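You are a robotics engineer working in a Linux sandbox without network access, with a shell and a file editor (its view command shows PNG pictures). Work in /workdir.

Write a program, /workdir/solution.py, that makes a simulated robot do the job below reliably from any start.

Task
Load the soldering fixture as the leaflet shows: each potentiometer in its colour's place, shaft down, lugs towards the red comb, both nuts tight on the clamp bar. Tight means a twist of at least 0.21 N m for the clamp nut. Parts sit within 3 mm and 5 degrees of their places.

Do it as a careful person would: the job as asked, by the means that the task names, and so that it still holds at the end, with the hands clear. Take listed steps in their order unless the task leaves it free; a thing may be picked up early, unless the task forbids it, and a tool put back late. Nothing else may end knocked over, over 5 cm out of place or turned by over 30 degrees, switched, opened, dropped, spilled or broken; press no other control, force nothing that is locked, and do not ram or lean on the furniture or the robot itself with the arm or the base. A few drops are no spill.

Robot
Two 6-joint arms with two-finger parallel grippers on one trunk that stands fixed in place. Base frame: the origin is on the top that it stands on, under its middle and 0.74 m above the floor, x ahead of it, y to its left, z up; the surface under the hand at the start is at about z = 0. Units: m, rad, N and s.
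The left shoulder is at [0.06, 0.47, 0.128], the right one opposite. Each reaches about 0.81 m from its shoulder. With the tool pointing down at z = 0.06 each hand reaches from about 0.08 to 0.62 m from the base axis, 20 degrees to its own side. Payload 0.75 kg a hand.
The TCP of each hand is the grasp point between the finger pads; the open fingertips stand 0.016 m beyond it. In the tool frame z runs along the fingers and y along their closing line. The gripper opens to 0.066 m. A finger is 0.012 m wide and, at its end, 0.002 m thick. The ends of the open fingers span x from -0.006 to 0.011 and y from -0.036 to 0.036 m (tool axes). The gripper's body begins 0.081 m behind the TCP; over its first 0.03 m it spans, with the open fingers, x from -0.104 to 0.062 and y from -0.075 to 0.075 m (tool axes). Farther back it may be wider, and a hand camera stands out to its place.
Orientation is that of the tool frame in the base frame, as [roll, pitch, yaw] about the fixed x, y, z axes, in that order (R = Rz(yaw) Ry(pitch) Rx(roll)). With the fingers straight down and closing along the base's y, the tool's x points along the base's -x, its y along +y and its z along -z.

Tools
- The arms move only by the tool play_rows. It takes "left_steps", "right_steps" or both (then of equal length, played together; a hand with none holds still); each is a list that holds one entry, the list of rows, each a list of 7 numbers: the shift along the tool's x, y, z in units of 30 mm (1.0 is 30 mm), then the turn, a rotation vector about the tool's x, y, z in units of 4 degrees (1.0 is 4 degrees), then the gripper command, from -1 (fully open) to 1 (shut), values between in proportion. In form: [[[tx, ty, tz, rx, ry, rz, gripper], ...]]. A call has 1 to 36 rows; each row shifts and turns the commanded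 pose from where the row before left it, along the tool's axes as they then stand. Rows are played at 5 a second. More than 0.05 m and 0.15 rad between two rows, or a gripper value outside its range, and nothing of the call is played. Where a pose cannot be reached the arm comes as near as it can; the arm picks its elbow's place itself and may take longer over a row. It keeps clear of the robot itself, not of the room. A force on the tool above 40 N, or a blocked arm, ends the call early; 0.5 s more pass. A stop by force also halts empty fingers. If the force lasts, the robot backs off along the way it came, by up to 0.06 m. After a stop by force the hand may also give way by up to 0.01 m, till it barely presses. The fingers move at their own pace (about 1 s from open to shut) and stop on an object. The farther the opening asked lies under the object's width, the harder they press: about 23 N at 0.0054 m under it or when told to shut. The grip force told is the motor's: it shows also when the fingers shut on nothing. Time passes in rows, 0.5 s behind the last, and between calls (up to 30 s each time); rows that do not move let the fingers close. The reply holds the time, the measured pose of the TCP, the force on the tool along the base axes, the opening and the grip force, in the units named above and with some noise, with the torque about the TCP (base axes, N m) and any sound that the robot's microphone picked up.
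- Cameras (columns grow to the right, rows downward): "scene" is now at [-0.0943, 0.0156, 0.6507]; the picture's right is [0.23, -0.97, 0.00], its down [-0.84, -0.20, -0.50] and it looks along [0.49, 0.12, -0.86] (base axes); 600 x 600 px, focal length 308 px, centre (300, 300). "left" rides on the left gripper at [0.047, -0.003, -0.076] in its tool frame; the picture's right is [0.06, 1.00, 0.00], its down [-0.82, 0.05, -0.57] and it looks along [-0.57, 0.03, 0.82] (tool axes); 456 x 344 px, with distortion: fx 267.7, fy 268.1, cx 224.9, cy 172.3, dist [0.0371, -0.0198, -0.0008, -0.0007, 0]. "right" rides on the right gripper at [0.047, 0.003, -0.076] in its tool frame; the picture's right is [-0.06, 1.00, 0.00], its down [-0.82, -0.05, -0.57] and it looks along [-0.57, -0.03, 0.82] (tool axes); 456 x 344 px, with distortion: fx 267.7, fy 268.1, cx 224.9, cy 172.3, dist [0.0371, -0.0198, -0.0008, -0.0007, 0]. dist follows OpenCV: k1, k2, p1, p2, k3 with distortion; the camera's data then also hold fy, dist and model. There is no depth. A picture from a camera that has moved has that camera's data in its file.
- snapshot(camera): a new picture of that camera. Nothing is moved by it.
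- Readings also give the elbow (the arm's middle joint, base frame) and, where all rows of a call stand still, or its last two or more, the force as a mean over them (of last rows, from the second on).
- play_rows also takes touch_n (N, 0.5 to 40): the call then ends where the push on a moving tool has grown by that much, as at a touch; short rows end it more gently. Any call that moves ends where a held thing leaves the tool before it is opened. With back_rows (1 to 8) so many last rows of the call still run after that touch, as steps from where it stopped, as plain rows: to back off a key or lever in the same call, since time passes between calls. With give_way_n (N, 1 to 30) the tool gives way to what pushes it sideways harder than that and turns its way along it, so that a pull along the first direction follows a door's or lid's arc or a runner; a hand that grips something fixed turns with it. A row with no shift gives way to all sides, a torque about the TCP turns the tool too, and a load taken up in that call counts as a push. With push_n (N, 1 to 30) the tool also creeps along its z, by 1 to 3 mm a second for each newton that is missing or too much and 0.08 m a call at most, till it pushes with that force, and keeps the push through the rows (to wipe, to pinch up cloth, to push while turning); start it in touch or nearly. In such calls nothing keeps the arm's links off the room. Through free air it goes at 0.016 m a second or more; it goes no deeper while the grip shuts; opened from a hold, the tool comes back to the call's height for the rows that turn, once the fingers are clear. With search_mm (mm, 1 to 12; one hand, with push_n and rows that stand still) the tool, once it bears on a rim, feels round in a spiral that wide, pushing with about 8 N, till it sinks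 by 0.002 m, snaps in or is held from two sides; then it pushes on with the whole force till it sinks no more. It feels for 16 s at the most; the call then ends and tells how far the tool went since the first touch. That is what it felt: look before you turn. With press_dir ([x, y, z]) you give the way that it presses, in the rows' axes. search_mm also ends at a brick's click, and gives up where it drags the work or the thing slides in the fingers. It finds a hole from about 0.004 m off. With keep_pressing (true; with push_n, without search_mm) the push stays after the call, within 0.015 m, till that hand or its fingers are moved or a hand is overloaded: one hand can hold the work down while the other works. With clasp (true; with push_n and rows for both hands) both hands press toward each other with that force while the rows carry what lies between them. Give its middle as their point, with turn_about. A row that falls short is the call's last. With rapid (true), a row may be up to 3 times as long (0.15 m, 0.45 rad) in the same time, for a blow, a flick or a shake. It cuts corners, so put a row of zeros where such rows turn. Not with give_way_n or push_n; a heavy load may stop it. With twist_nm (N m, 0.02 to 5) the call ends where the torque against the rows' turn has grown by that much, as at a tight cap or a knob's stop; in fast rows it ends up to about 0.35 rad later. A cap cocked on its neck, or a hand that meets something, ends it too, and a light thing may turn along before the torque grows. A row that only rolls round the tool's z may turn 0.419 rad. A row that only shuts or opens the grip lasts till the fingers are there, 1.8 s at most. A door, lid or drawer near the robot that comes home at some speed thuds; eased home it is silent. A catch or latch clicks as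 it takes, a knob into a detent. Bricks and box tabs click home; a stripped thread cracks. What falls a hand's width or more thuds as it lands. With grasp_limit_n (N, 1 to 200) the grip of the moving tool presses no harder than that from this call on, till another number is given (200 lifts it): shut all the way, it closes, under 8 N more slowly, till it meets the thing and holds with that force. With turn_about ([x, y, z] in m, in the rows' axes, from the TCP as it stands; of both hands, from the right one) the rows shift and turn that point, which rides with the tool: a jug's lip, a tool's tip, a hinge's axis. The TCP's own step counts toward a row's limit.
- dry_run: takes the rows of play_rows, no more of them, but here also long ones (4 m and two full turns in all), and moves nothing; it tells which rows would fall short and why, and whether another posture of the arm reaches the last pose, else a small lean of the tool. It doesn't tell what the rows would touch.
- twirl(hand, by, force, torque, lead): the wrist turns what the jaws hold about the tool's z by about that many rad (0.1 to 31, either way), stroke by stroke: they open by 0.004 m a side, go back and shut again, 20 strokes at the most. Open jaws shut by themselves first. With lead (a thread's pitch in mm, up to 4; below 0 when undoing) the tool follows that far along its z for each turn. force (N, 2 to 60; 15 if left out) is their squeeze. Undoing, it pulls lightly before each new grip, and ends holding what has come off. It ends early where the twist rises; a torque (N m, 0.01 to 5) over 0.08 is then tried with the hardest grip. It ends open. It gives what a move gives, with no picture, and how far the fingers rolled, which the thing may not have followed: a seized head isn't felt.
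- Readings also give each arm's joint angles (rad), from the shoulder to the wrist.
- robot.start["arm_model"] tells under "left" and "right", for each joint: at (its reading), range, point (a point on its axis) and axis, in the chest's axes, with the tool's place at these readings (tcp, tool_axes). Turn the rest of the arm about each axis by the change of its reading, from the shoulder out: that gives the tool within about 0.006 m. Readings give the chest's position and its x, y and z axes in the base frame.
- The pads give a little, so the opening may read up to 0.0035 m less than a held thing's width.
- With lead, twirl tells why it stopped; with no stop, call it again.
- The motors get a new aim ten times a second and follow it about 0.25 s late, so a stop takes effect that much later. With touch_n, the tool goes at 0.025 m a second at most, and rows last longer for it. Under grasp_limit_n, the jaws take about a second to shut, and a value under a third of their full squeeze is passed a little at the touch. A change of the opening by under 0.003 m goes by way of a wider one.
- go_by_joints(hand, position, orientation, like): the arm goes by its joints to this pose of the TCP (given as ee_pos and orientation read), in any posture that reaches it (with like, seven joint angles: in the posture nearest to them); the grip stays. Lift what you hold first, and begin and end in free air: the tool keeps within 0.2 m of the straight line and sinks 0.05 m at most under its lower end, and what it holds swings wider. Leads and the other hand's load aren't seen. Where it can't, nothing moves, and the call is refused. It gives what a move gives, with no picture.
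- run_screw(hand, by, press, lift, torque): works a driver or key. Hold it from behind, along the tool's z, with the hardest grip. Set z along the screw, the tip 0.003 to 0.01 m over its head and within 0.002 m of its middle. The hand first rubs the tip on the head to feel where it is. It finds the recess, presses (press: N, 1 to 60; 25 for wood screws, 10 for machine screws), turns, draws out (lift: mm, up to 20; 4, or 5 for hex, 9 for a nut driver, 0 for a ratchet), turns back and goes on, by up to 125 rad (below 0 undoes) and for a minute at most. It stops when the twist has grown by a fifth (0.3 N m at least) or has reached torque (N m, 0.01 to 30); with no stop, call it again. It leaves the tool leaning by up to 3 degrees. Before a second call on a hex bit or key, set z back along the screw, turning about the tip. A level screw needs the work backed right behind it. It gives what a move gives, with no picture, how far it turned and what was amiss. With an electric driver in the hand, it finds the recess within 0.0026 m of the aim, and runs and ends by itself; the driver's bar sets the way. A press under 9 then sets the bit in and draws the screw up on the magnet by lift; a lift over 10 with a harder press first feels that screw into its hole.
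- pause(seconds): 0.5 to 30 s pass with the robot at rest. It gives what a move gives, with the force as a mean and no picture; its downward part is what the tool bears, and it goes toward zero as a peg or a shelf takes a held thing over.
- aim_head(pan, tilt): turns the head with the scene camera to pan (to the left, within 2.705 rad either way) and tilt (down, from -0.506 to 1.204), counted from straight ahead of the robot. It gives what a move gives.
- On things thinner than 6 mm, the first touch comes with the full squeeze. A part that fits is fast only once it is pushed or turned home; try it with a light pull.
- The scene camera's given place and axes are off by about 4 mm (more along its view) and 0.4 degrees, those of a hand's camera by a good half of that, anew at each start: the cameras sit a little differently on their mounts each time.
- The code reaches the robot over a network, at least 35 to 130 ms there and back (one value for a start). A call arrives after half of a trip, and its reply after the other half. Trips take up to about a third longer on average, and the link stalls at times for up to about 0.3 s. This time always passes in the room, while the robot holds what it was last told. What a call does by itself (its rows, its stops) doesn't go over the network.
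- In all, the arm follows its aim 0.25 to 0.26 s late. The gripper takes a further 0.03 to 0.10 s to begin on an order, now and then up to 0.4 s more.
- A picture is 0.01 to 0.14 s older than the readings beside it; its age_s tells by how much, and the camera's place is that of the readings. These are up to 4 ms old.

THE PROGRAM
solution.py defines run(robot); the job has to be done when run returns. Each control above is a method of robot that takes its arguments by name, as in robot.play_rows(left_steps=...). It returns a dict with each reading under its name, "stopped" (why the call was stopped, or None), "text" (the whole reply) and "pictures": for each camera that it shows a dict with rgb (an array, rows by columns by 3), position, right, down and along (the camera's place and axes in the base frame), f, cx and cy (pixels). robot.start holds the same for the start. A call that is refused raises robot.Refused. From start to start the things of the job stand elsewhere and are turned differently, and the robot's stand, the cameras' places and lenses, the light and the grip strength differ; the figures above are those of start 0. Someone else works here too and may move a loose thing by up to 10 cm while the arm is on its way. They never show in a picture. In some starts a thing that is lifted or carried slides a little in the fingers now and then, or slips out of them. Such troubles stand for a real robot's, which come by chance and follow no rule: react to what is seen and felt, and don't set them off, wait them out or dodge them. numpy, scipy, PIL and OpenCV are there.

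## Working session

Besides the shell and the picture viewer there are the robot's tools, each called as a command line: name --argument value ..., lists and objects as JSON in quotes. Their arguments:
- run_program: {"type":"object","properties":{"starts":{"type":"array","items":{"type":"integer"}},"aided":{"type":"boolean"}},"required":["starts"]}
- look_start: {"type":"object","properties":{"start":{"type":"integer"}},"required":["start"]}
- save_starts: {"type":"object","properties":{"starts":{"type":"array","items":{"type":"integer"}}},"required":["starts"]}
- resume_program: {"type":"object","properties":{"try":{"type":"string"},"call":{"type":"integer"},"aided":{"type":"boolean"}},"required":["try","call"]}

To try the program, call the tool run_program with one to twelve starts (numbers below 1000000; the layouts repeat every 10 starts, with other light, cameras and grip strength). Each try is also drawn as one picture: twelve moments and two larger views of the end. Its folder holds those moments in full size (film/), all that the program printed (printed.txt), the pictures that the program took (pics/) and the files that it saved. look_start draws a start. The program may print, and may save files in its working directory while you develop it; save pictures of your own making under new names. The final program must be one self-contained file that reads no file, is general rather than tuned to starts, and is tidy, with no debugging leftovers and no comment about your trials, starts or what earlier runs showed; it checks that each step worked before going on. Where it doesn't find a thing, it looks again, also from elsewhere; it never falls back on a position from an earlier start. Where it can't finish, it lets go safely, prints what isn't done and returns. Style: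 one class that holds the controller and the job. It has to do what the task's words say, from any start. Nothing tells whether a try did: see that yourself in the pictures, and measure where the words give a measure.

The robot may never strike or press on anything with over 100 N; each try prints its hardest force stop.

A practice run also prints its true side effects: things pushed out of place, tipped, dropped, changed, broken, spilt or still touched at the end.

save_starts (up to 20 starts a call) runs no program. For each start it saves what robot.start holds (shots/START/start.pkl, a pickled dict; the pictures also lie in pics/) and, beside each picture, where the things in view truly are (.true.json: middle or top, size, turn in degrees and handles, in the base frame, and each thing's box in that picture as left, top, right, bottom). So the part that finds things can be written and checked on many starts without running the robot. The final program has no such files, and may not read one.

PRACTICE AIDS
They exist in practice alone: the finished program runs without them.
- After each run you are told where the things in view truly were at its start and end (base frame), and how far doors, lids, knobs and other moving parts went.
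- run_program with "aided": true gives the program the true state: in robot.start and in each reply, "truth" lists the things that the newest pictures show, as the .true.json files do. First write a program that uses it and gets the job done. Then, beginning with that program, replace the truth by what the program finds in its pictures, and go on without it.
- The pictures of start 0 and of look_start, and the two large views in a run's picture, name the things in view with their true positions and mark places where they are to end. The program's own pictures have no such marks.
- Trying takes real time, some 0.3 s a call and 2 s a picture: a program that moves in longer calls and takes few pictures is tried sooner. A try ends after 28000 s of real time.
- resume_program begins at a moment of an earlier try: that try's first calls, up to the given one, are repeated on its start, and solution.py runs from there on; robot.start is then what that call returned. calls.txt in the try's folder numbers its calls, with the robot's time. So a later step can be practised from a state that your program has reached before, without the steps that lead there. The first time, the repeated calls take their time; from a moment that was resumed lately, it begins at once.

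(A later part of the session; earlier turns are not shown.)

```bash
cd /workdir && ls && wc -l src/*.py && cat src/00_head.py src/10_shapes.py
```

```text
an1.py
build.py
built.py
dbg.py
dev.py
e1.py
ed.py
fing.py
fing2.py
geo1.py
kin.py
m1.py
m10.py
m2.py
m3.py
m4.py
m5.py
m6.py
m7.py
m8.py
m9.py
mont.py
ortho0.py
pics
runs
sfm.py
sfm2.py
sfm3.py
shots
solution.py
src
start0
t1.py
t2.py
t3.py
t4.py
t5.py
t6.py
t7.py
t8.py
tmp
  111 src/00_head.py
  192 src/10_shapes.py
  421 src/20_class.py
  225 src/25_find.py
  123 src/30_motion.py
   98 src/35_plan.py
   76 src/40_look.py
  205 src/50_handle.py
   60 src/60_job.py
 1511 total
"""Load the soldering fixture: nest bar, comb, eight potentiometers, clamp bar and two nuts.

The arms' readings are too coarse for these fits, so one Kalman state holds the arms' calibration,
the cameras' mounts and the pose of every part, and each picture refines it by matching the parts'
outlines. The joints are driven against their friction to the angles that this state asks for.
"""
from functools import lru_cache
from itertools import islice, product
from types import SimpleNamespace

import cv2
import numpy as np
from scipy.sparse.csgraph import dijkstra
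from scipy.spatial import ConvexHull
from scipy.spatial.transform import Rotation

MM = 0.001
DEG = np.pi / 180
SIDE = {"left": 1, "right": -1}
UPPER_ARM, ELBOW_OFFSET, FOREARM, WRIST_TO_TCP = 0.3, 0.05955, 0.3, 0.1997
FULL_OPENING = 0.066

# Fixture frame, in mm: origin on the table midway between the studs, x along the bars, -y to the comb.
PLATE_TOP, STUD_X, STUD_TOP = 10, 142, 70
PIN_X, PIN_Y, PIN_TOP = 124, -66, 26
NEST_TOP, SHAFT, POT_TOP, CLAMP_TOP = 22, 20, 32, 14
PLACES_X = (np.arange(8) - 3.5) * 31
PLACE_COLOURS = ("green", "green", "blue", "green", "blue", "blue", "green", "blue")
BENCH_X, BENCH_Y = (-460, 450), (-400, 290)
COLOURS = ("green", "blue")
BARS = ("nest", "comb", "clamp")
ENDS = (-1, 1)
WIDTH = {"nest": 28, "comb": 14, "clamp": 14, "nut": 29.4, "green": 16, "blue": 16}


def frame(position=(0, 0, 0), turn=(0, 0, 0)):
    pose = np.eye(4)
    pose[:3, :3] = cv2.Rodrigues(np.asarray(turn, float))[0]
    pose[:3, 3] = position
    return pose


def shift(x=0.0, y=0.0, z=0.0):
    return frame((x, y, z))


def spin(x=0.0, y=0.0, z=0.0):
    return frame(turn=(x, y, z))


def inverse(pose):
    back = np.eye(4)
    back[:3, :3] = pose[:3, :3].T
    back[:3, 3] = -pose[:3, 3] @ pose[:3, :3]
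    return back


def apply(pose, points):
    return np.asarray(points) @ pose[:3, :3].T + pose[:3, 3]


def turn_of(pose):
    return Rotation.from_matrix(pose[:3, :3]).as_rotvec()


def yaw_of(pose):
    return np.arctan2(pose[1, 0] - pose[0, 1], pose[0, 0] + pose[1, 1])


def lean_of(pose):
    """How far a tool pose is from pointing straight down."""
    return np.arccos(np.clip(-pose[2, 2], -1, 1))


def twist_of(pose):
    return np.r_[pose[:3, 3], turn_of(pose)]


def in_units(spread):
    """Three lengths in mm and three angles in degrees, in m and rad."""
    return np.multiply(spread, [MM] * 3 + [DEG] * 3)


def ramp(rows):
    """Shares of a move, row by row, with a gentle start and end."""
    count = np.arange(int(np.ceil(rows)) + (2 if rows > 1 else 0) or 1)
    steps = np.minimum(np.minimum(count, count[::-1]) + 1, 3)
    return np.cumsum(steps) / steps.sum()


def wrap(angle):
    return (angle + np.pi) % (2 * np.pi) - np.pi


def unit(vectors):
    return vectors / np.maximum(np.linalg.norm(vectors, axis=-1, keepdims=True), 1e-12)


def adjoint(pose):
    """Maps a small shift and turn in the pose's own axes to a twist about the outer origin."""
    matrix = np.zeros((6, 6))
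    matrix[:3, :3] = matrix[3:, 3:] = pose[:3, :3]
    matrix[:3, 3:] = np.cross(pose[:3, 3], pose[:3, :3].T).T
    return matrix


def tool_down(position, heading, lean=0.0):
    """Tool pose with the camera looking towards `heading` and the fingers leaning that way."""
    return frame(position, (0, 0, heading)) @ spin(y=np.pi - lean)


def box(x, y, z, bevel=0.0):
    """Corner points of a box given by its three spans, its edges rounded by `bevel`."""
    corners = np.array([(a, b, c) for a in x for b in y for c in z], float)
    if not bevel:
        return corners
    outward = np.sign(corners - corners.mean(axis=0))
    arcs = unit(np.array([(a, b, c) for a in (0, 1) for b in (0, 1) for c in (0, 1)][1:], float))
    return (corners[:, None] + bevel * outward[:, None] * (arcs - 1)).reshape(-1, 3)


def cylinder(x, y, z, diameter):
    angles = np.arange(24) * np.pi / 12
    return np.array([(x + diameter / 2 * np.cos(a), y + diameter / 2 * np.sin(a), h) for a in angles for h in z])


def disc(x, y, z, diameter):
    return cylinder(x, y, (z - 0.01, z + 0.01), diameter)


def bulk(boxes, spacing=4):
    """A body for clearance checks: its boxes (given as low and high corner in mm) and points along their edges."""
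    boxes = np.array(boxes, float)
    cloud = [np.roll((value, a, b), axis) for low, high in boxes for axis in range(3)
             for value in np.linspace(low[axis], high[axis], int((high - low)[axis] / spacing) + 2)
             for a in (low[axis - 2], high[axis - 2]) for b in (low[axis - 1], high[axis - 1])]
    return SimpleNamespace(boxes=boxes * MM, cloud=np.unique(cloud, axis=0) * MM)


def shape(solids, marks=(), unseen=(), above=-np.inf, spacing=4):
    """A part's bulk with samples of its edges. Solids and marks are (points in mm, tone) and convex."""
    samples, tones, owners = [], [], []
    for index, (points, tone) in enumerate([*solids, *marks]):
        hull = ConvexHull(points)
        normals = hull.equations[:, :3]
        for face, (corners, neighbours) in enumerate(zip(hull.simplices, hull.neighbors)):
            for opposite, other in enumerate(neighbours):
                a, b = points[np.delete(corners, opposite)] * MM
                if other > face and normals[face] @ normals[other] < 0.9999 and max(a[2], b[2]) > above:
                    count = int(np.ceil(np.linalg.norm(b - a) / MM))
                    samples += [(a + (b - a) * (k + 0.5) / count, (b - a) / count, normals[face], normals[other])
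                                for k in range(count)]
                    tones += [tone] * count
                    owners += [index if index < len(solids) else -1] * count
    model = bulk([(p.min(axis=0), p.max(axis=0)) for p in [points for points, _ in solids] + list(unseen)], spacing)
    model.at, model.along, model.face_a, model.face_b = np.array(samples).transpose(1, 0, 2)
    model.tone, model.owner, model.rank = np.array(tones), np.array(owners), np.arange(len(tones)) * 0.618034 % 1
    return model


def part_shapes():
    posts = [x + s * 8.8 for x in PLACES_X for s in ENDS]
    shapes = {
        "plate": shape([(box((-160.2, 160.2), (-88, 37), (0, PLATE_TOP)), "dark")],
                       unseen=[cylinder(s * STUD_X, 0, (PLATE_TOP, STUD_TOP), 6) for s in ENDS]
                       + [cylinder(s * PIN_X, PIN_Y, (PLATE_TOP, PIN_TOP), 6) for s in ENDS]
                       + [box((-182, 182), (-37.5, -13.5), (0, 6))]),
        "nest": shape([], [(disc(x, 0, NEST_TOP, 7.2), "dark") for x in PLACES_X[:-1]]
                      + [(disc(s * STUD_X, 0, NEST_TOP, 6.4), "dark") for s in ENDS]
                      + [(box((x - 1.5, x + 1.5), (-13.5, -9.5), (NEST_TOP, 25)), "dark") for x in posts],
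                      unseen=[box((-153, 153), (-14, 14), (0, NEST_TOP))]),
        "comb": shape([(box((-133, 133), (-7, 7), (0, 22)), "red")]
                      + [(box((x - 12.5, x + 12.5), (-7, 7), (20, 28), 1), "red") for x in PLACES_X[1:] - 15.5],
                      [(disc(s * PIN_X, 0, 22, 6.6), "dark") for s in ENDS], spacing=6),
        "clamp": shape([(box((-153, 153), (-7, 7), (0, CLAMP_TOP)), "orange")],
                       [(disc(s * STUD_X, 0, CLAMP_TOP, 6.7), "dark") for s in ENDS]),
        "nut": shape([(cylinder(0, 0, (3, 15), 29.4), "dark")], [(disc(0, 0, 15, 5.4), "dark")],
                     unseen=[cylinder(0, 0, (0, 3), 16)]),
        "rack": shape([(box((-52, 52), (-100, 100), (0, 24)), "wood")]),
        "leaflet": shape([(box((-213, 213), (0, 3), (0, 302)), "pale")], spacing=12),
    }
    for colour in COLOURS:
        shapes[colour] = shape([(box((-8, 8), (-8, 8), (SHAFT, POT_TOP), 1.5), colour)],
                               [(disc(0, 0, POT_TOP, 9.7), "pale")],
                               unseen=[cylinder(0, 0, (0, SHAFT), 6), box((-6.5, 6.5), (-20, -8), (20, 21.5))])
    for s in ENDS:
        corners = [(2.6 + x * (5.2 + 0.2 * up), s * y, 16 - up)
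                   for x in ENDS for up in (0, 36) for y in (0.04 * up, 0.5 + 0.44 * up)]
        shapes[f"finger{s}"] = shape([(np.array(corners), "dark")], above=0)
    return shapes


@lru_cache
def gripper_bulk(opening):
    """The fingers, rails, camera, bracket and wrist in the tool frame, for an opening in mm."""
    steps = (0, 4, 9, 14, 21, 30, 41, 54, 70, 97)
    fingers = [np.sort([(-2.8 - 0.2 * up, s * opening / 2, 16 - up),
                        (8 + 0.2 * up, s * (opening / 2 + min(1.5 + 0.43 * up, 34)), 16 - start)], axis=0)
               for s in ENDS for start, up in zip(steps, steps[1:])]
    return bulk(fingers + [((-32, -75, -130), (32, 75, -78)), ((25, -28, -115), (65, 28, -62)),
                           ((-106, -32, -170), (0, 32, -79)), ((-45, -45, -240), (45, 45, -110))], 400)


@lru_cache
def grasps(kind):
    """Ways to hold a part: the tool's pose in the part's frame, the point pinched, and a cost."""
    leans, headings, holds = (0, 10, -10, 20, -20, 30, -30, 42, -42), (0, 180), [(11 if kind == "clamp" else 13, 9, 0)]
    if kind == "nut":
        headings, holds = range(0, 360, 30), [(12, 9, 0)]
    if kind in COLOURS:
        leans = [quarter + lean for quarter in range(-90, 270, 90) for lean in (0, 10, -10, 20, -20, 30, -30, 40, -40)]
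        headings, holds = range(0, 360, 90), [(27.5, 11.5, 0), (28, 14, 1), (24, 14, 1.2)]
    found = []
    for heading, lean, (height, depth, cost) in product(headings, leans, holds):
        pinch = tool_down((0, 0, height * MM), heading * DEG, lean * DEG)
        pose = pinch @ shift(0 if kind == "nut" else -2.6 * MM, 0, -depth * MM)
        if kind in COLOURS and heading % 180 == 0:
            if apply(pose, box((-2.8, 8), (0, 0), (-20, 16)) * MM)[:, 2].min() < 22.5 * MM:
                continue
            cost += 0.7
        found.append(SimpleNamespace(pose=pose, pinch=pinch, cost=cost))
    return found


def rests(kind):
    """The poses in which a part stays on a level surface at the origin."""
    if kind not in COLOURS:
        return [np.eye(4)]
    lying = [(spin(x=-np.pi / 2), 8), (spin(y=np.pi / 2), 8), (spin(y=-np.pi / 2), 8), (spin(x=np.pi), 6)]
    return [np.eye(4)] + [shift(z=height * MM) @ turn @ shift(z=-0.026) for turn, height in lying]


def pot_surface():
    """Points on a potentiometer with their normals, areas and looks: body, disc, lug board or bare metal."""
    grid = np.arange(-7, 8, 2)
    patches = []
    for s, a, b in product(ENDS, grid, grid):
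        looks = 0 if np.hypot(a, b) > 4 + s else 2 - s
        patches.append(((a, b, 26 + 6 * s), (0, 0, s), 4, looks))
        if abs(b) < 6:
            patches += [((8 * s, a, 26 + b), (s, 0, 0), 4, 0), ((a, 8 * s, 26 + b), (0, s, 0), 4, 0)]
            if a < 4:
                patches.append(((b * 1.08, a - 12, 20.7 + 0.7 * s), (0, 0, s), 4.3, 2 if a > -2 else 3))
    for angle, z in product(np.arange(8) * np.pi / 4, range(1, SHAFT, 2)):
        patches.append(((3 * np.cos(angle), 3 * np.sin(angle), z), (np.cos(angle), np.sin(angle), 0), 4.7, 3))
    points, normals, areas, looks = map(np.array, zip(*patches))
    return SimpleNamespace(points=(points - (0, 0, 26)) * MM, normals=normals, areas=areas * MM ** 2, looks=looks)


def tone_of(rgb, tone):
    """A value that is about one higher on a surface of this tone than beside it."""
    red, green, blue = rgb[..., 0], rgb[..., 1], rgb[..., 2]
    if tone == "blue":
        return 2 * (blue - red) / (blue + red + 20)
    if tone == "green":
        return 3.5 * (2 * green - red - blue) / (2 * green + red + blue + 40)
    if tone == "red":
        return 2 * (red - green) / (red + green + 20)
    if tone == "orange":
        return 1.8 * (red - blue) / (red + blue + 20)
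    if tone == "wood":
        return 3 * (red - blue) / (red + blue + 20)
    if tone == "pale":
        return np.log(red + 8)
    return -1.6 * np.log((red + green + blue) / 3 + 8)


def crossings(starts, ends, boxes):
    """Where each line, counted from 0 at its start to 1 at its end, enters each box."""
    step = (ends - starts)[:, None]
    step = np.where(np.abs(step) < 1e-9, 1e-9, step)
    low, high = (boxes[:, 0] - starts) / step, (boxes[:, 1] - starts) / step
    enter, leave = np.minimum(low, high).max(axis=2), np.maximum(low, high).min(axis=2)
    return np.where((enter < leave) & (leave > 0), enter, np.inf)



def least_distance(points, boxes):
    """Between points and boxes that are given along matching axes; below zero inside."""
    outside = np.maximum(boxes[..., 0, :] - points, points - boxes[..., 1, :])
    deepest = outside.max(axis=-1)
    return np.where(deepest > 0, np.linalg.norm(np.maximum(outside, 0), axis=-1), deepest)


def merged(bodies):
    """Many (pose, bulk) as one cloud and one list of boxes, for `distance`."""
    return SimpleNamespace(cloud=np.vstack([apply(pose, body.cloud) for pose, body in bodies]),
                           to_local=np.array([inverse(pose)[:3] for pose, body in bodies for _ in body.boxes]),
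                           boxes=np.vstack([body.boxes for _, body in bodies]))


def distance(pose, body, others, limit=0.03):
    """The gap between a bulk at a pose and merged bodies, up to a limit."""
    low, high = body.boxes[:, 0].min(axis=0), body.boxes[:, 1].max(axis=0)
    points = apply(inverse(pose), others.cloud)
    points = points[np.all((points > low - limit) & (points < high + limit), axis=1)]
    centre = others.to_local @ pose @ np.r_[(low + high) / 2, 1]
    near = least_distance(centre, others.boxes) < np.linalg.norm(high - low) / 2 + limit
    relative = others.to_local[near] @ pose
    own = body.cloud @ relative[:, :, :3].transpose(0, 2, 1) + relative[:, None, :, 3]
    return min(least_distance(points[:, None], body.boxes).min(initial=limit),
               least_distance(own, others.boxes[near, None]).min(initial=limit))
```

```bash
cd /workdir && cat src/20_class.py
```

```text
class FixtureLoader:
    """The controller of both arms and the job."""

    MATCH = 0.55
    ARM_SPREAD = np.r_[np.array([0.7, 0.7, 1.0, 3, 3, 3]) * DEG, [7 * MM] * 3, [0.4 * DEG] * 3]
    PLAY_SPREAD = np.r_[[0.6 * MM] * 3, [0.15 * DEG] * 3]
    MOUNT_SPREAD = np.r_[[2.5 * MM] * 3, [0.25 * DEG] * 3]
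    SCENE_SPREAD = np.r_[4 * MM, 4 * MM, 7 * MM, [0.45 * DEG] * 3]

    UPPER_ARM_BULK = bulk([((-15, -60, -30), (30, 60, 310)), ((0, -55, 270), (95, 55, 330))], 400)
    FOREARM_BULK = bulk([((-35, -45, -20), (35, 45, 330))], 60)
    TRUNK_BULK = bulk([((-55, -55, 0), (55, 55, 25)), ((-55, -36, 0), (36, 36, 90)),
                       ((-105, -30, 90), (-10, 30, 270)), ((-170, -30, 270), (-70, 30, 480))], 30)
    BASE_BULK = bulk([((-105, -48, 0), (105, 48, 20)), ((-48, -105, 0), (48, 105, 20)), ((-80, -80, 0), (80, 80, 20)),
                      ((-195, -60, 0), (72, 60, 80)), ((-50, -75, 0), (50, 75, 150))], 15)
    UNKNOWN_POT_BULK = bulk([((-17, -17, 0), (17, 17, 34))])
    WALLS_BULK = bulk([((-900, -900, 0), (-460, 900, 900)), ((-900, 375, 0), (900, 900, 900))], 2000)
    CLUTTER_BULK = bulk([((-460, 215, 0), (-335, 375, 50)), ((-345, 300, 0), (-225, 375, 50)), ((240, 305, 0), (350, 375, 50)),
                         ((335, 215, 0), (580, 375, 50)), ((450, -130, 0), (900, 140, 14)), ((461, -120, 0), (900, 130, 45)),
                         ((580, 195, 0), (900, 375, 70)), ((580, 230, 0), (900, 375, 270))], 15)

    RISING_LAG = np.array([-4, 3, -3, -1.5, -4, -3]) * 1e-3
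    FALLING_LAG = np.array([2.5, 0, 16, 4, 6.5, 3.5]) * 1e-3
    POSTURES = np.array([(-2.2, 2.2), (-1.2, 1.12), (0.55, 2.95), (-2.0, 2.0), (0.3, 2.08), (-2.85, 2.85)])

    def __init__(self, robot):
        self.robot = robot
        self.shapes = part_shapes()
        self.random = np.random.default_rng(0)
        self.state, self.covariance, self.slots = np.zeros(0), np.zeros((0, 0)), {}
        self.things, self.count = {}, 0
        self.surface = pot_surface()
        self.arms = {hand: self.new_arm(hand) for hand in SIDE}
        self.set_slot("scene", self.SCENE_SPREAD)

    # ------------------------------------------------------------------ kinematics

    def new_arm(self, hand):
        start = self.robot.start
        model = start["arm_model"][hand]
        signs = np.array([-SIDE[hand], 1, 1, -SIDE[hand], 1, -SIDE[hand]])
        joints = [0, 1, 3, 4, 5, 6]
        self.set_slot(hand, self.ARM_SPREAD)
        self.set_slot(hand + " play", self.PLAY_SPREAD)
        self.set_slot(hand + " mount", self.MOUNT_SPREAD)
        q = signs * np.array(start[hand + "_joint angles"])[joints]
        return SimpleNamespace(
            shoulder=np.add(model["point"][1], start["chest position"]), signs=signs, joints=joints,
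            q=q, seen_q=q, aim=q, aim_known=False, rising=np.ones(6, bool), learnt=np.zeros((2, 6)),
            grip=-1.0, opening=start[hand + "_opening"],
            mount=inverse(self.read_pose(start, hand)) @ self.picture_pose(start["pictures"][hand]))

    @staticmethod
    def read_pose(reply, hand):
        return frame(reply[hand + "_ee_pos"], Rotation.from_euler("xyz", reply[hand + "_orientation"]).as_rotvec())

    def links(self, hand, q):
        """Frames at the base, shoulder, elbow, forearm, wrist and TCP for these joint angles."""
        base = frame(self.arms[hand].shoulder, (0, 0, q[0]))
        shoulder = base @ spin(y=q[1])
        elbow = shoulder @ frame((ELBOW_OFFSET, 0, UPPER_ARM), (0, q[2], 0))
        forearm = elbow @ spin(z=q[3])
        wrist = forearm @ frame((0, 0, FOREARM), (0, q[4], 0))
        return base, shoulder, elbow, forearm, wrist, wrist @ frame((0, 0, WRIST_TO_TCP), (0, 0, q[5]))

    def joint_twists(self, hand, q):
        links = self.links(hand, q)
        axes = np.array([link[:3, axis] for link, axis in zip(links, (2, 1, 1, 2, 1, 2))])
        return np.vstack([np.cross([link[:3, 3] for link in links], axes).T, axes.T])

    def solve(self, hand, pose):
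        """Joint angles (elbow up, wrist unflipped) that read as this pose, or None out of reach."""
        x, y, z = apply(pose, (0, 0, -WRIST_TO_TCP)) - self.arms[hand].shoulder
        upper, bend = np.hypot(UPPER_ARM, ELBOW_OFFSET), np.arctan2(ELBOW_OFFSET, UPPER_ARM)
        cosine = (x * x + y * y + z * z - upper ** 2 - FOREARM ** 2) / (2 * upper * FOREARM)
        if abs(cosine) > 1:
            return None
        fold = np.arccos(cosine)
        base = np.arctan2(y, x)
        shoulder = np.arctan2(np.hypot(x, y), z) - np.arctan2(FOREARM * np.sin(fold), upper + FOREARM * cosine) - bend
        wrist = inverse(spin(z=base) @ spin(y=shoulder + fold + bend)) @ pose
        return np.array([base, shoulder, fold + bend, np.arctan2(wrist[1, 2], wrist[0, 2]),
                         np.arccos(np.clip(wrist[2, 2], -1, 1)), np.arctan2(wrist[2, 1], -wrist[2, 0])])

    def footing(self, hand):
        """How the arm stands off the frame that the pictures are measured in."""
        return frame(self.value(hand)[6:9], self.value(hand)[9:])

    def tool(self, hand, q=None):
        """Where the tool truly is at these readings, as far as is known."""
        error, play = self.value(hand), self.value(hand + " play")
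        read = self.links(hand, (self.arms[hand].q if q is None else q) + error[:6])[-1]
        return self.footing(hand) @ read @ frame(play[:3], play[3:])

    def joints_for(self, hand, pose):
        """The readings at which the tool truly has this pose, or None."""
        error, play = self.value(hand), self.value(hand + " play")
        q = self.solve(hand, inverse(self.footing(hand)) @ pose @ inverse(frame(play[:3], play[3:])))
        return None if q is None else q - error[:6]

    # ------------------------------------------------------------------ what is known

    def value(self, name):
        return self.state[self.slots[name]]

    def set_slot(self, name, spread):
        """Gives the state a fresh, independent block of unknowns."""
        if name not in self.slots:
            self.slots[name] = slice(len(self.state), len(self.state) + len(spread))
            self.state = np.pad(self.state, (0, len(spread)))
            self.covariance = np.pad(self.covariance, (0, len(spread)))
        self.state[self.slots[name]] = 0
        self.covariance[self.slots[name]] = self.covariance[:, self.slots[name]] = 0
        self.loosen(name, spread)

    def loosen(self, name, spread, about=None):
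        """Adds uncertainty; for a thing it may be given in the axes of a frame that rides on it."""
        root = np.diag(spread) if about is None else adjoint(about) * spread
        self.covariance[self.slots[name], self.slots[name]] += root @ root.T

    def put(self, name, kind, pose, spread, hand=None):
        """Notes a thing at a pose, in the room or in a hand's tool frame; spread is in mm and degrees."""
        self.things[name] = SimpleNamespace(kind=kind, anchor=pose, hand=hand, examined=bool(hand), seated=False)
        self.set_slot(name, in_units(spread))

    def forget(self, name):
        gone = self.slots.pop(name)
        keep = np.delete(np.arange(len(self.state)), gone)
        self.state, self.covariance = self.state[keep], self.covariance[np.ix_(keep, keep)]
        self.slots = {key: slot if slot.start < gone.start else slice(slot.start - 6, slot.stop - 6)
                      for key, slot in self.slots.items()}
        del self.things[name]

    def named(self, *kinds):
        return [name for name, thing in self.things.items() if thing.kind in kinds]

    def local_pose(self, name):
        return self.things[name].anchor @ frame(self.value(name)[:3], self.value(name)[3:])

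    def pose(self, name):
        hand = self.things[name].hand
        return self.tool(hand) @ self.local_pose(name) if hand else self.local_pose(name)

    def tool_twists(self, hand):
        """How each unknown moves the tool."""
        twists = np.zeros((6, len(self.state)))
        twists[:, self.slots[hand]] = np.hstack([self.joint_twists(hand, self.arms[hand].q + self.value(hand)[:6]),
                                                 np.eye(6)])
        twists[:, self.slots[hand + " play"]] = adjoint(self.tool(hand))
        return twists

    def thing_twists(self, name):
        hand = self.things[name].hand
        twists = self.tool_twists(hand) if hand else np.zeros((6, len(self.state)))
        twists[:, self.slots[name]] = adjoint(self.pose(name))
        return twists

    # ------------------------------------------------------------------ cameras

    @staticmethod
    def picture_pose(picture):
        axes = np.column_stack([picture["right"], picture["down"], picture["along"]])
        return frame(picture["position"], Rotation.from_matrix(axes).as_rotvec())

    def make_view(self, camera, picture):
        rgb = cv2.GaussianBlur(picture["rgb"].astype(np.float32), (0, 0), 0.5)
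        sample = rgb[::4, ::4].reshape(-1, 3)
        grey = np.median(sample[(sample.min(axis=1) > 0.65 * sample.max(axis=1)) & (sample[:, 1] >= np.median(sample))], axis=0)
        view = SimpleNamespace(
            camera=camera, rgb=rgb * (140 / grey), noise=0.5 if camera == "scene" else 0.3,
            given=self.picture_pose(picture), focal=np.array([picture["f"], picture.get("fy", picture["f"])]),
            centre=np.array([picture["cx"], picture["cy"]]), lens=np.array(picture.get("dist", np.zeros(5)), float))
        if camera in SIDE:
            arm = self.arms[camera]
            arm.q = self.solve(camera, view.given @ inverse(arm.mount))
        for hand, arm in self.arms.items():
            kept = np.exp(-np.abs(arm.q - arm.seen_q) @ [2, 2, 2, 1, 1, 1])
            slot = self.slots[hand + " play"]
            self.state[slot] *= kept
            self.covariance[slot] *= kept
            self.covariance[:, slot] *= kept
            self.loosen(hand + " play", self.PLAY_SPREAD * np.sqrt(1 - kept ** 2))
            arm.seen_q = arm.q
        return view

    def eye(self, view):
        """The camera's true pose."""
        if view.camera == "scene":
            return view.given @ frame(self.value("scene")[:3], self.value("scene")[3:])
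        return self.tool(view.camera) @ self.mount(view.camera)

    def mount(self, hand):
        error = self.value(hand + " mount")
        return self.arms[hand].mount @ frame(error[:3], error[3:])

    def eye_twists(self, view):
        held = view.camera in SIDE
        twists = self.tool_twists(view.camera) if held else np.zeros((6, len(self.state)))
        twists[:, self.slots[view.camera + " mount" if held else "scene"]] = adjoint(self.eye(view))
        return twists

    @staticmethod
    def pixels(view, points):
        """Pixels of points in the camera's frame."""
        flat = np.clip(points[..., :2] / np.maximum(points[..., 2:], 1e-4), -1.5, 1.5)
        x, y = flat[..., 0], flat[..., 1]
        k1, k2, p1, p2, _ = view.lens
        r2 = x * x + y * y
        radial = 1 + k1 * r2 + k2 * r2 * r2
        bent = np.stack([x * radial + 2 * p1 * x * y + p2 * (r2 + 2 * x * x),
                         y * radial + 2 * p2 * x * y + p1 * (r2 + 2 * y * y)], axis=-1)
        return bent * view.focal + view.centre

    def on_level(self, view, pixels, height):
        """Where the rays through these pixels meet a level plane."""
        flat = cv2.undistortPoints(((np.reshape(pixels, (-1, 1, 2)) - view.centre) / view.focal), np.eye(3), view.lens)
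        eye = self.eye(view)
        rays = np.pad(flat[:, 0], ((0, 0), (0, 1)), constant_values=1) @ eye[:3, :3].T
        return eye[:3, 3] + rays * ((height - eye[2, 3]) / np.minimum(rays[:, 2:], -1e-3))

    def free_pixels(self, view, margin=3):
        """The part of a picture that the camera's own fingers leave free."""
        free = np.ones(view.rgb.shape[:2], np.uint8)
        if view.camera in SIDE:
            to_camera = inverse(self.mount(view.camera))
            for s in (-1, 1):
                corners = np.array([(16.5, 20, -28), (8, 0, 16), (-2.8, 0, 16), (-15, 2, -40)]) * MM
                corners[:, 1] = s * (corners[:, 1] + self.arms[view.camera].opening / 2)
                outer, near, far, inner = self.pixels(view, apply(to_camera, corners))
                knuckle = near + (outer - near) * 46 / max(outer[1] - near[1], 1)
                outline = [near, far, far + 4 * (inner - far), (228 + s * 500, 700), knuckle + (s * 500, -15), knuckle]
                cv2.fillPoly(free, [np.int32(outline)], 0)
        return cv2.erode(free, np.ones((2 * margin + 1,) * 2, np.uint8), borderValue=0)

    def arm_bodies(self, hand, q=None, opening=None):
        """(pose, bulk) of an arm's upper arm, forearm and gripper."""
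        q = self.arms[hand].q if q is None else q
        _, shoulder, elbow, *_ = self.footing(hand) @ self.links(hand, q + self.value(hand)[:6])
        opening = self.arms[hand].opening if opening is None else opening
        return [(shoulder, self.UPPER_ARM_BULK), (elbow, self.FOREARM_BULK),
                (self.tool(hand, q), gripper_bulk(round(opening / MM)))]

    def bodies(self, skip):
        """(pose, bulk) of all that is known but the arms and things named in `skip`."""
        found = [(self.pose(name), self.UNKNOWN_POT_BULK if thing.kind in COLOURS and not thing.examined
                  else self.shapes[thing.kind]) for name, thing in self.things.items() if name not in skip]
        found += [(np.eye(4), self.TRUNK_BULK)] + [(self.footing(side) @ shift(*arm.shoulder[:2]), self.BASE_BULK)
                                                   for side, arm in self.arms.items()]
        return found + [body for hand in SIDE if hand not in skip for body in self.arm_bodies(hand)]

    def hidden(self, origin, points, skip):
        """Which of these points in the room lie behind a known thing or an arm."""
        covered = np.zeros(len(points), bool)
        for pose, body in self.bodies(skip):
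            to_local = inverse(pose)
            boxes = body.boxes + np.array([[0.6], [-0.6]]) * MM
            covered |= crossings(apply(to_local, origin), apply(to_local, points), boxes).min(axis=1) < 0.999
        return covered

    def uncovered(self, view, skip=()):
        """The pixels that no arm or known thing covers, but for those in `skip`."""
        free, to_camera = self.free_pixels(view), inverse(self.eye(view))
        for pose, body in self.bodies([view.camera, *skip]):
            for corners in body.boxes:
                points = apply(to_camera @ pose, box(*corners.T))
                if points[:, 2].min() < 0.01 < points[:, 2].max():
                    points = apply(to_camera @ pose, bulk([corners / MM], 15).cloud)
                if len(points := points[points[:, 2] > 0.01]):
                    cv2.fillConvexPoly(free, cv2.convexHull(np.int32(self.pixels(view, points).round())), 0)
        return free

    # ------------------------------------------------------------------ matching outlines

    def outline(self, view, name):
        """The visible outline of a thing: pixels, outward normals and how the unknowns move them."""
        thing = self.things[name]
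        model, eye = self.shapes[thing.kind], self.eye(view)
        relative = inverse(eye) @ self.pose(name)
        origin = inverse(relative)[:3, 3]
        sight = model.at - origin
        index = np.flatnonzero(np.sum(sight * model.face_a, 1) * np.sum(sight * model.face_b, 1) < 0)
        points = apply(relative, model.at[index])
        pixel = self.pixels(view, points)
        along = self.pixels(view, apply(relative, model.at[index] + model.along[index])) - pixel
        outward = unit(np.cross(sight[index], model.along[index]))
        outward *= np.sign(np.sum(outward * (model.face_a + model.face_b)[index], 1))[:, None]
        beside = model.at[index] + outward * np.linalg.norm(sight[index], axis=1)[:, None] * 1.5 / view.focal[0]
        free = self.free_pixels(view) if not thing.kind.startswith("finger") else np.pad(
            np.ones(np.subtract(view.rgb.shape[:2], 8)), 4)
        column, row = np.clip(pixel.round(), 0, np.subtract(free.shape[::-1], 1)).astype(int).T
        keep = (points[:, 2] > 0.02) & (free[row, column] > 0) & (model.rank[index] < np.linalg.norm(along, axis=1) / 2)
        behind = crossings(origin, beside, model.boxes + np.array([[0.05], [-0.05]]) * MM)
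        behind[model.owner[index, None] == np.arange(len(model.boxes))] = np.inf
        keep &= behind.min(axis=1) > np.where(model.owner[index] < 0, 0.98, 2)
        keep[keep] = ~self.hidden(eye[:3, 3], apply(self.pose(name), beside[keep]), [view.camera, name])
        index, points, pixel = index[keep], points[keep], pixel[keep]
        normal = unit(along[keep][:, ::-1] * (1, -1))
        normal *= np.sign(np.sum(normal * (self.pixels(view, apply(relative, beside[keep])) - pixel), 1))[:, None]
        pull = np.column_stack([normal, -np.sum(normal * points[:, :2], 1) / points[:, 2]]) * view.focal[0] / points[:, 2:]
        return SimpleNamespace(name=name, view=view, pixel=pixel, normal=normal, tone=model.tone[index],
                               rows=np.hstack([pull, np.cross(points, pull)]),
                               twists=adjoint(inverse(eye)) @ (self.thing_twists(name) - self.eye_twists(view)))

    def scan(self, edge, reach):
        """Reads the picture across each outline point: offsets, how well an edge fits there, and its steepness."""
        offsets = np.arange(-reach - 2, reach + 2.1, 0.5)
        grid = edge.pixel[:, None] + offsets[:, None] * edge.normal[:, None]
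        sideways = 0.7 * edge.normal[:, None, ::-1] * (1, -1)
        rgb = sum(cv2.remap(edge.view.rgb, np.float32(grid + k * sideways), None, cv2.INTER_LINEAR,
                            borderMode=cv2.BORDER_REPLICATE) for k in (-1, 0, 1)) / 3
        fits = np.zeros((len(grid), len(offsets) - 6))
        for tone in set(edge.tone):
            level = tone_of(rgb[edge.tone == tone], tone)
            fits[edge.tone == tone] = level[:, :-6] - level[:, 6:]
        if not self.things[edge.name].kind.startswith("finger"):
            fits *= cv2.remap(self.free_pixels(edge.view, 2), np.float32(grid[:, 3:-3]), None, cv2.INTER_NEAREST)
        return offsets[3:-3], fits, np.linalg.norm(rgb[:, 4:-2] - rgb[:, 2:-4], axis=2)

    def find_edges(self, edge, limit):
        """Sets each outline point's distance to the edge that it most likely is, and the trust in that."""
        spread = np.sqrt(np.sum(edge.rows @ (edge.twists @ self.covariance @ edge.twists.T) * edge.rows, 1))
        spread = np.clip(spread, 1.0, limit)
        offsets, fits, steep = self.scan(edge, int(2.5 * spread.max() + 1))
        peak = np.zeros(steep.shape, bool)
        peak[:, 1:-1] = (steep[:, 1:-1] >= steep[:, :-2]) & (steep[:, 1:-1] > steep[:, 2:])
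        score = peak * np.clip(fits, 0, 0.8) * np.exp(-0.25 * (offsets / spread[:, None]) ** 2)
        rows, best = np.arange(len(score)), np.clip(score.argmax(axis=1), 1, len(offsets) - 2)
        before, at, after = (steep[rows, best + k] for k in (-1, 0, 1))
        edge.gap = offsets[best] + 0.25 * np.clip((before - after) / np.minimum(before - 2 * at + after, -1e-6), -1, 1)
        edge.trust = peak[rows, best] * np.clip(fits[rows, best] * 4 - 0.6, 0, 1)
        edge.spread = spread

    def search(self, edges):
        """Moves the state to the best of many draws from its uncertainty, for outlines that may be far off."""
        values, vectors = np.linalg.eigh(self.covariance)
        root = vectors * np.sqrt(np.maximum(values, 0))
        moves = [edge.rows @ edge.twists @ root for edge in edges]
        _, sizes, basis = np.linalg.svd(np.vstack(moves), full_matrices=False)
        basis = basis[sizes > 0.7 * np.sqrt(sum(map(len, moves)))]
        if not len(basis):
            return
        moves = [move @ basis.T for move in moves]
        scans = [self.scan(edge, int(min(3.5 * np.linalg.norm(move, axis=1).max() + 3, 70))) for edge, move in zip(edges, moves)]
        draws, width = self.random.normal(size=(1500, len(basis))) * 1.2, 1.0
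        for _ in range(7):
            score = -0.004 * np.sum(draws ** 2, axis=1)
            for move, (offsets, fits, _) in zip(moves, scans):
                blur = max(0.6 * width * np.sqrt(np.mean(np.sum(move ** 2, 1))), 1)
                thin = slice(None, None, len(move) // 120 + 1)
                field = cv2.GaussianBlur(np.clip(fits[thin], 0, 0.7), (int(3 * blur) * 2 + 1, 1), blur) * max(blur / 3, 1)
                place = np.clip((draws @ move[thin].T - offsets[0]) * 2, 0, len(offsets) - 1).round().astype(int)
                score += field[np.arange(len(field)), place].mean(axis=1) * len(move) / sum(map(len, moves))
            best = draws[np.argsort(-score)[:30]]
            width *= 0.55
            draws = np.vstack([best, np.repeat(best, 25, axis=0) + self.random.normal(size=(750, len(basis))) * width * 0.6])
        self.state = self.state + root @ (best[0] @ basis)

    def outlines(self, views, names):
        found = [self.outline(view, name) for view in views for name in names if self.in_sight(view, name)]
        return [edge for edge in found if len(edge.pixel) >= 10]

    def in_sight(self, view, name):
        if view.camera == "scene" and self.things[name].kind in COLOURS:
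            return False
        points = apply(inverse(self.eye(view)) @ self.pose(name), self.shapes[self.things[name].kind].at[::7])
        pixels = self.pixels(view, points[points[:, 2] > 0.02])
        return np.any(np.all((pixels > 0) & (pixels < view.rgb.shape[1::-1]), axis=1))

    def refine(self, views, names, prior):
        """One robust Kalman update from the outlines; returns the new covariance and each thing's matching share."""
        spread = self.covariance
        edges, posterior = [], spread
        for limit in (4, 3, 1.5, 1):
            edges = self.outlines(views, names)
            for edge in edges:
                self.find_edges(edge, limit)
            origin = self.state.copy()
            for cut in (2.5, 1.6, 1.0, 1.0):
                information, pull = np.zeros_like(spread), np.zeros(len(prior))
                for edge in edges:
                    edge.miss = edge.gap - edge.rows @ (edge.twists @ (self.state - origin))
                    weight = edge.trust * np.clip(1 - (edge.miss / (cut * (edge.spread + 0.3))) ** 2, 0, 1) ** 2
                    weighted = edge.rows.T * weight / (edge.view.noise ** 2 * (1 + len(weight) / 40))
                    information += edge.twists.T @ (weighted @ edge.rows) @ edge.twists
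                    pull += edge.twists.T @ (weighted @ (edge.gap + edge.rows @ (edge.twists @ (origin - prior))))
                posterior = np.linalg.solve(np.eye(len(prior)) + spread @ information, spread)
                self.state = prior + posterior @ pull
        self.edges = edges
        hits = {name: [(edge.trust > 0.2) & (np.abs(edge.miss) < 1) for edge in edges if edge.name == name]
                for name in names}
        return (posterior + posterior.T) / 2, {name: np.concatenate(hit).mean() for name, hit in hits.items() if hit}

    def fit(self, views, names, *searches):
        """Refines the state from these pictures, after a wide search for each group of things in `searches`.

        Returns the matching share of each thing in sight. Things that match badly leave the state as it is.
        """
        prior = self.state.copy()
        for group in searches:
            if edges := self.outlines(views, group):
                self.search(edges)
        covariance, match = self.refine(views, names, prior)
        good = [name for name in match if match[name] >= self.MATCH]
        if not good:
            self.state, covariance = prior, self.covariance
        elif len(good) < len(match):
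            covariance, again = self.refine(views, good, prior)
            match.update(again)
        self.covariance = covariance
        return match

    def fit_fingers(self, view):
        """Finds how the hand's camera sits, from the open fingers."""
        names = [f"finger{s}" for s in (-1, 1)]
        for name, s in zip(names, (-1, 1)):
            self.put(name, name, shift(y=s * self.arms[view.camera].opening / 2), [0.1, 0.1, 0.1, 0.2, 0.2, 0.2], view.camera)
        match = self.fit([view], names, names)
        for name in names:
            self.forget(name)
        return min(match.values(), default=0)
```

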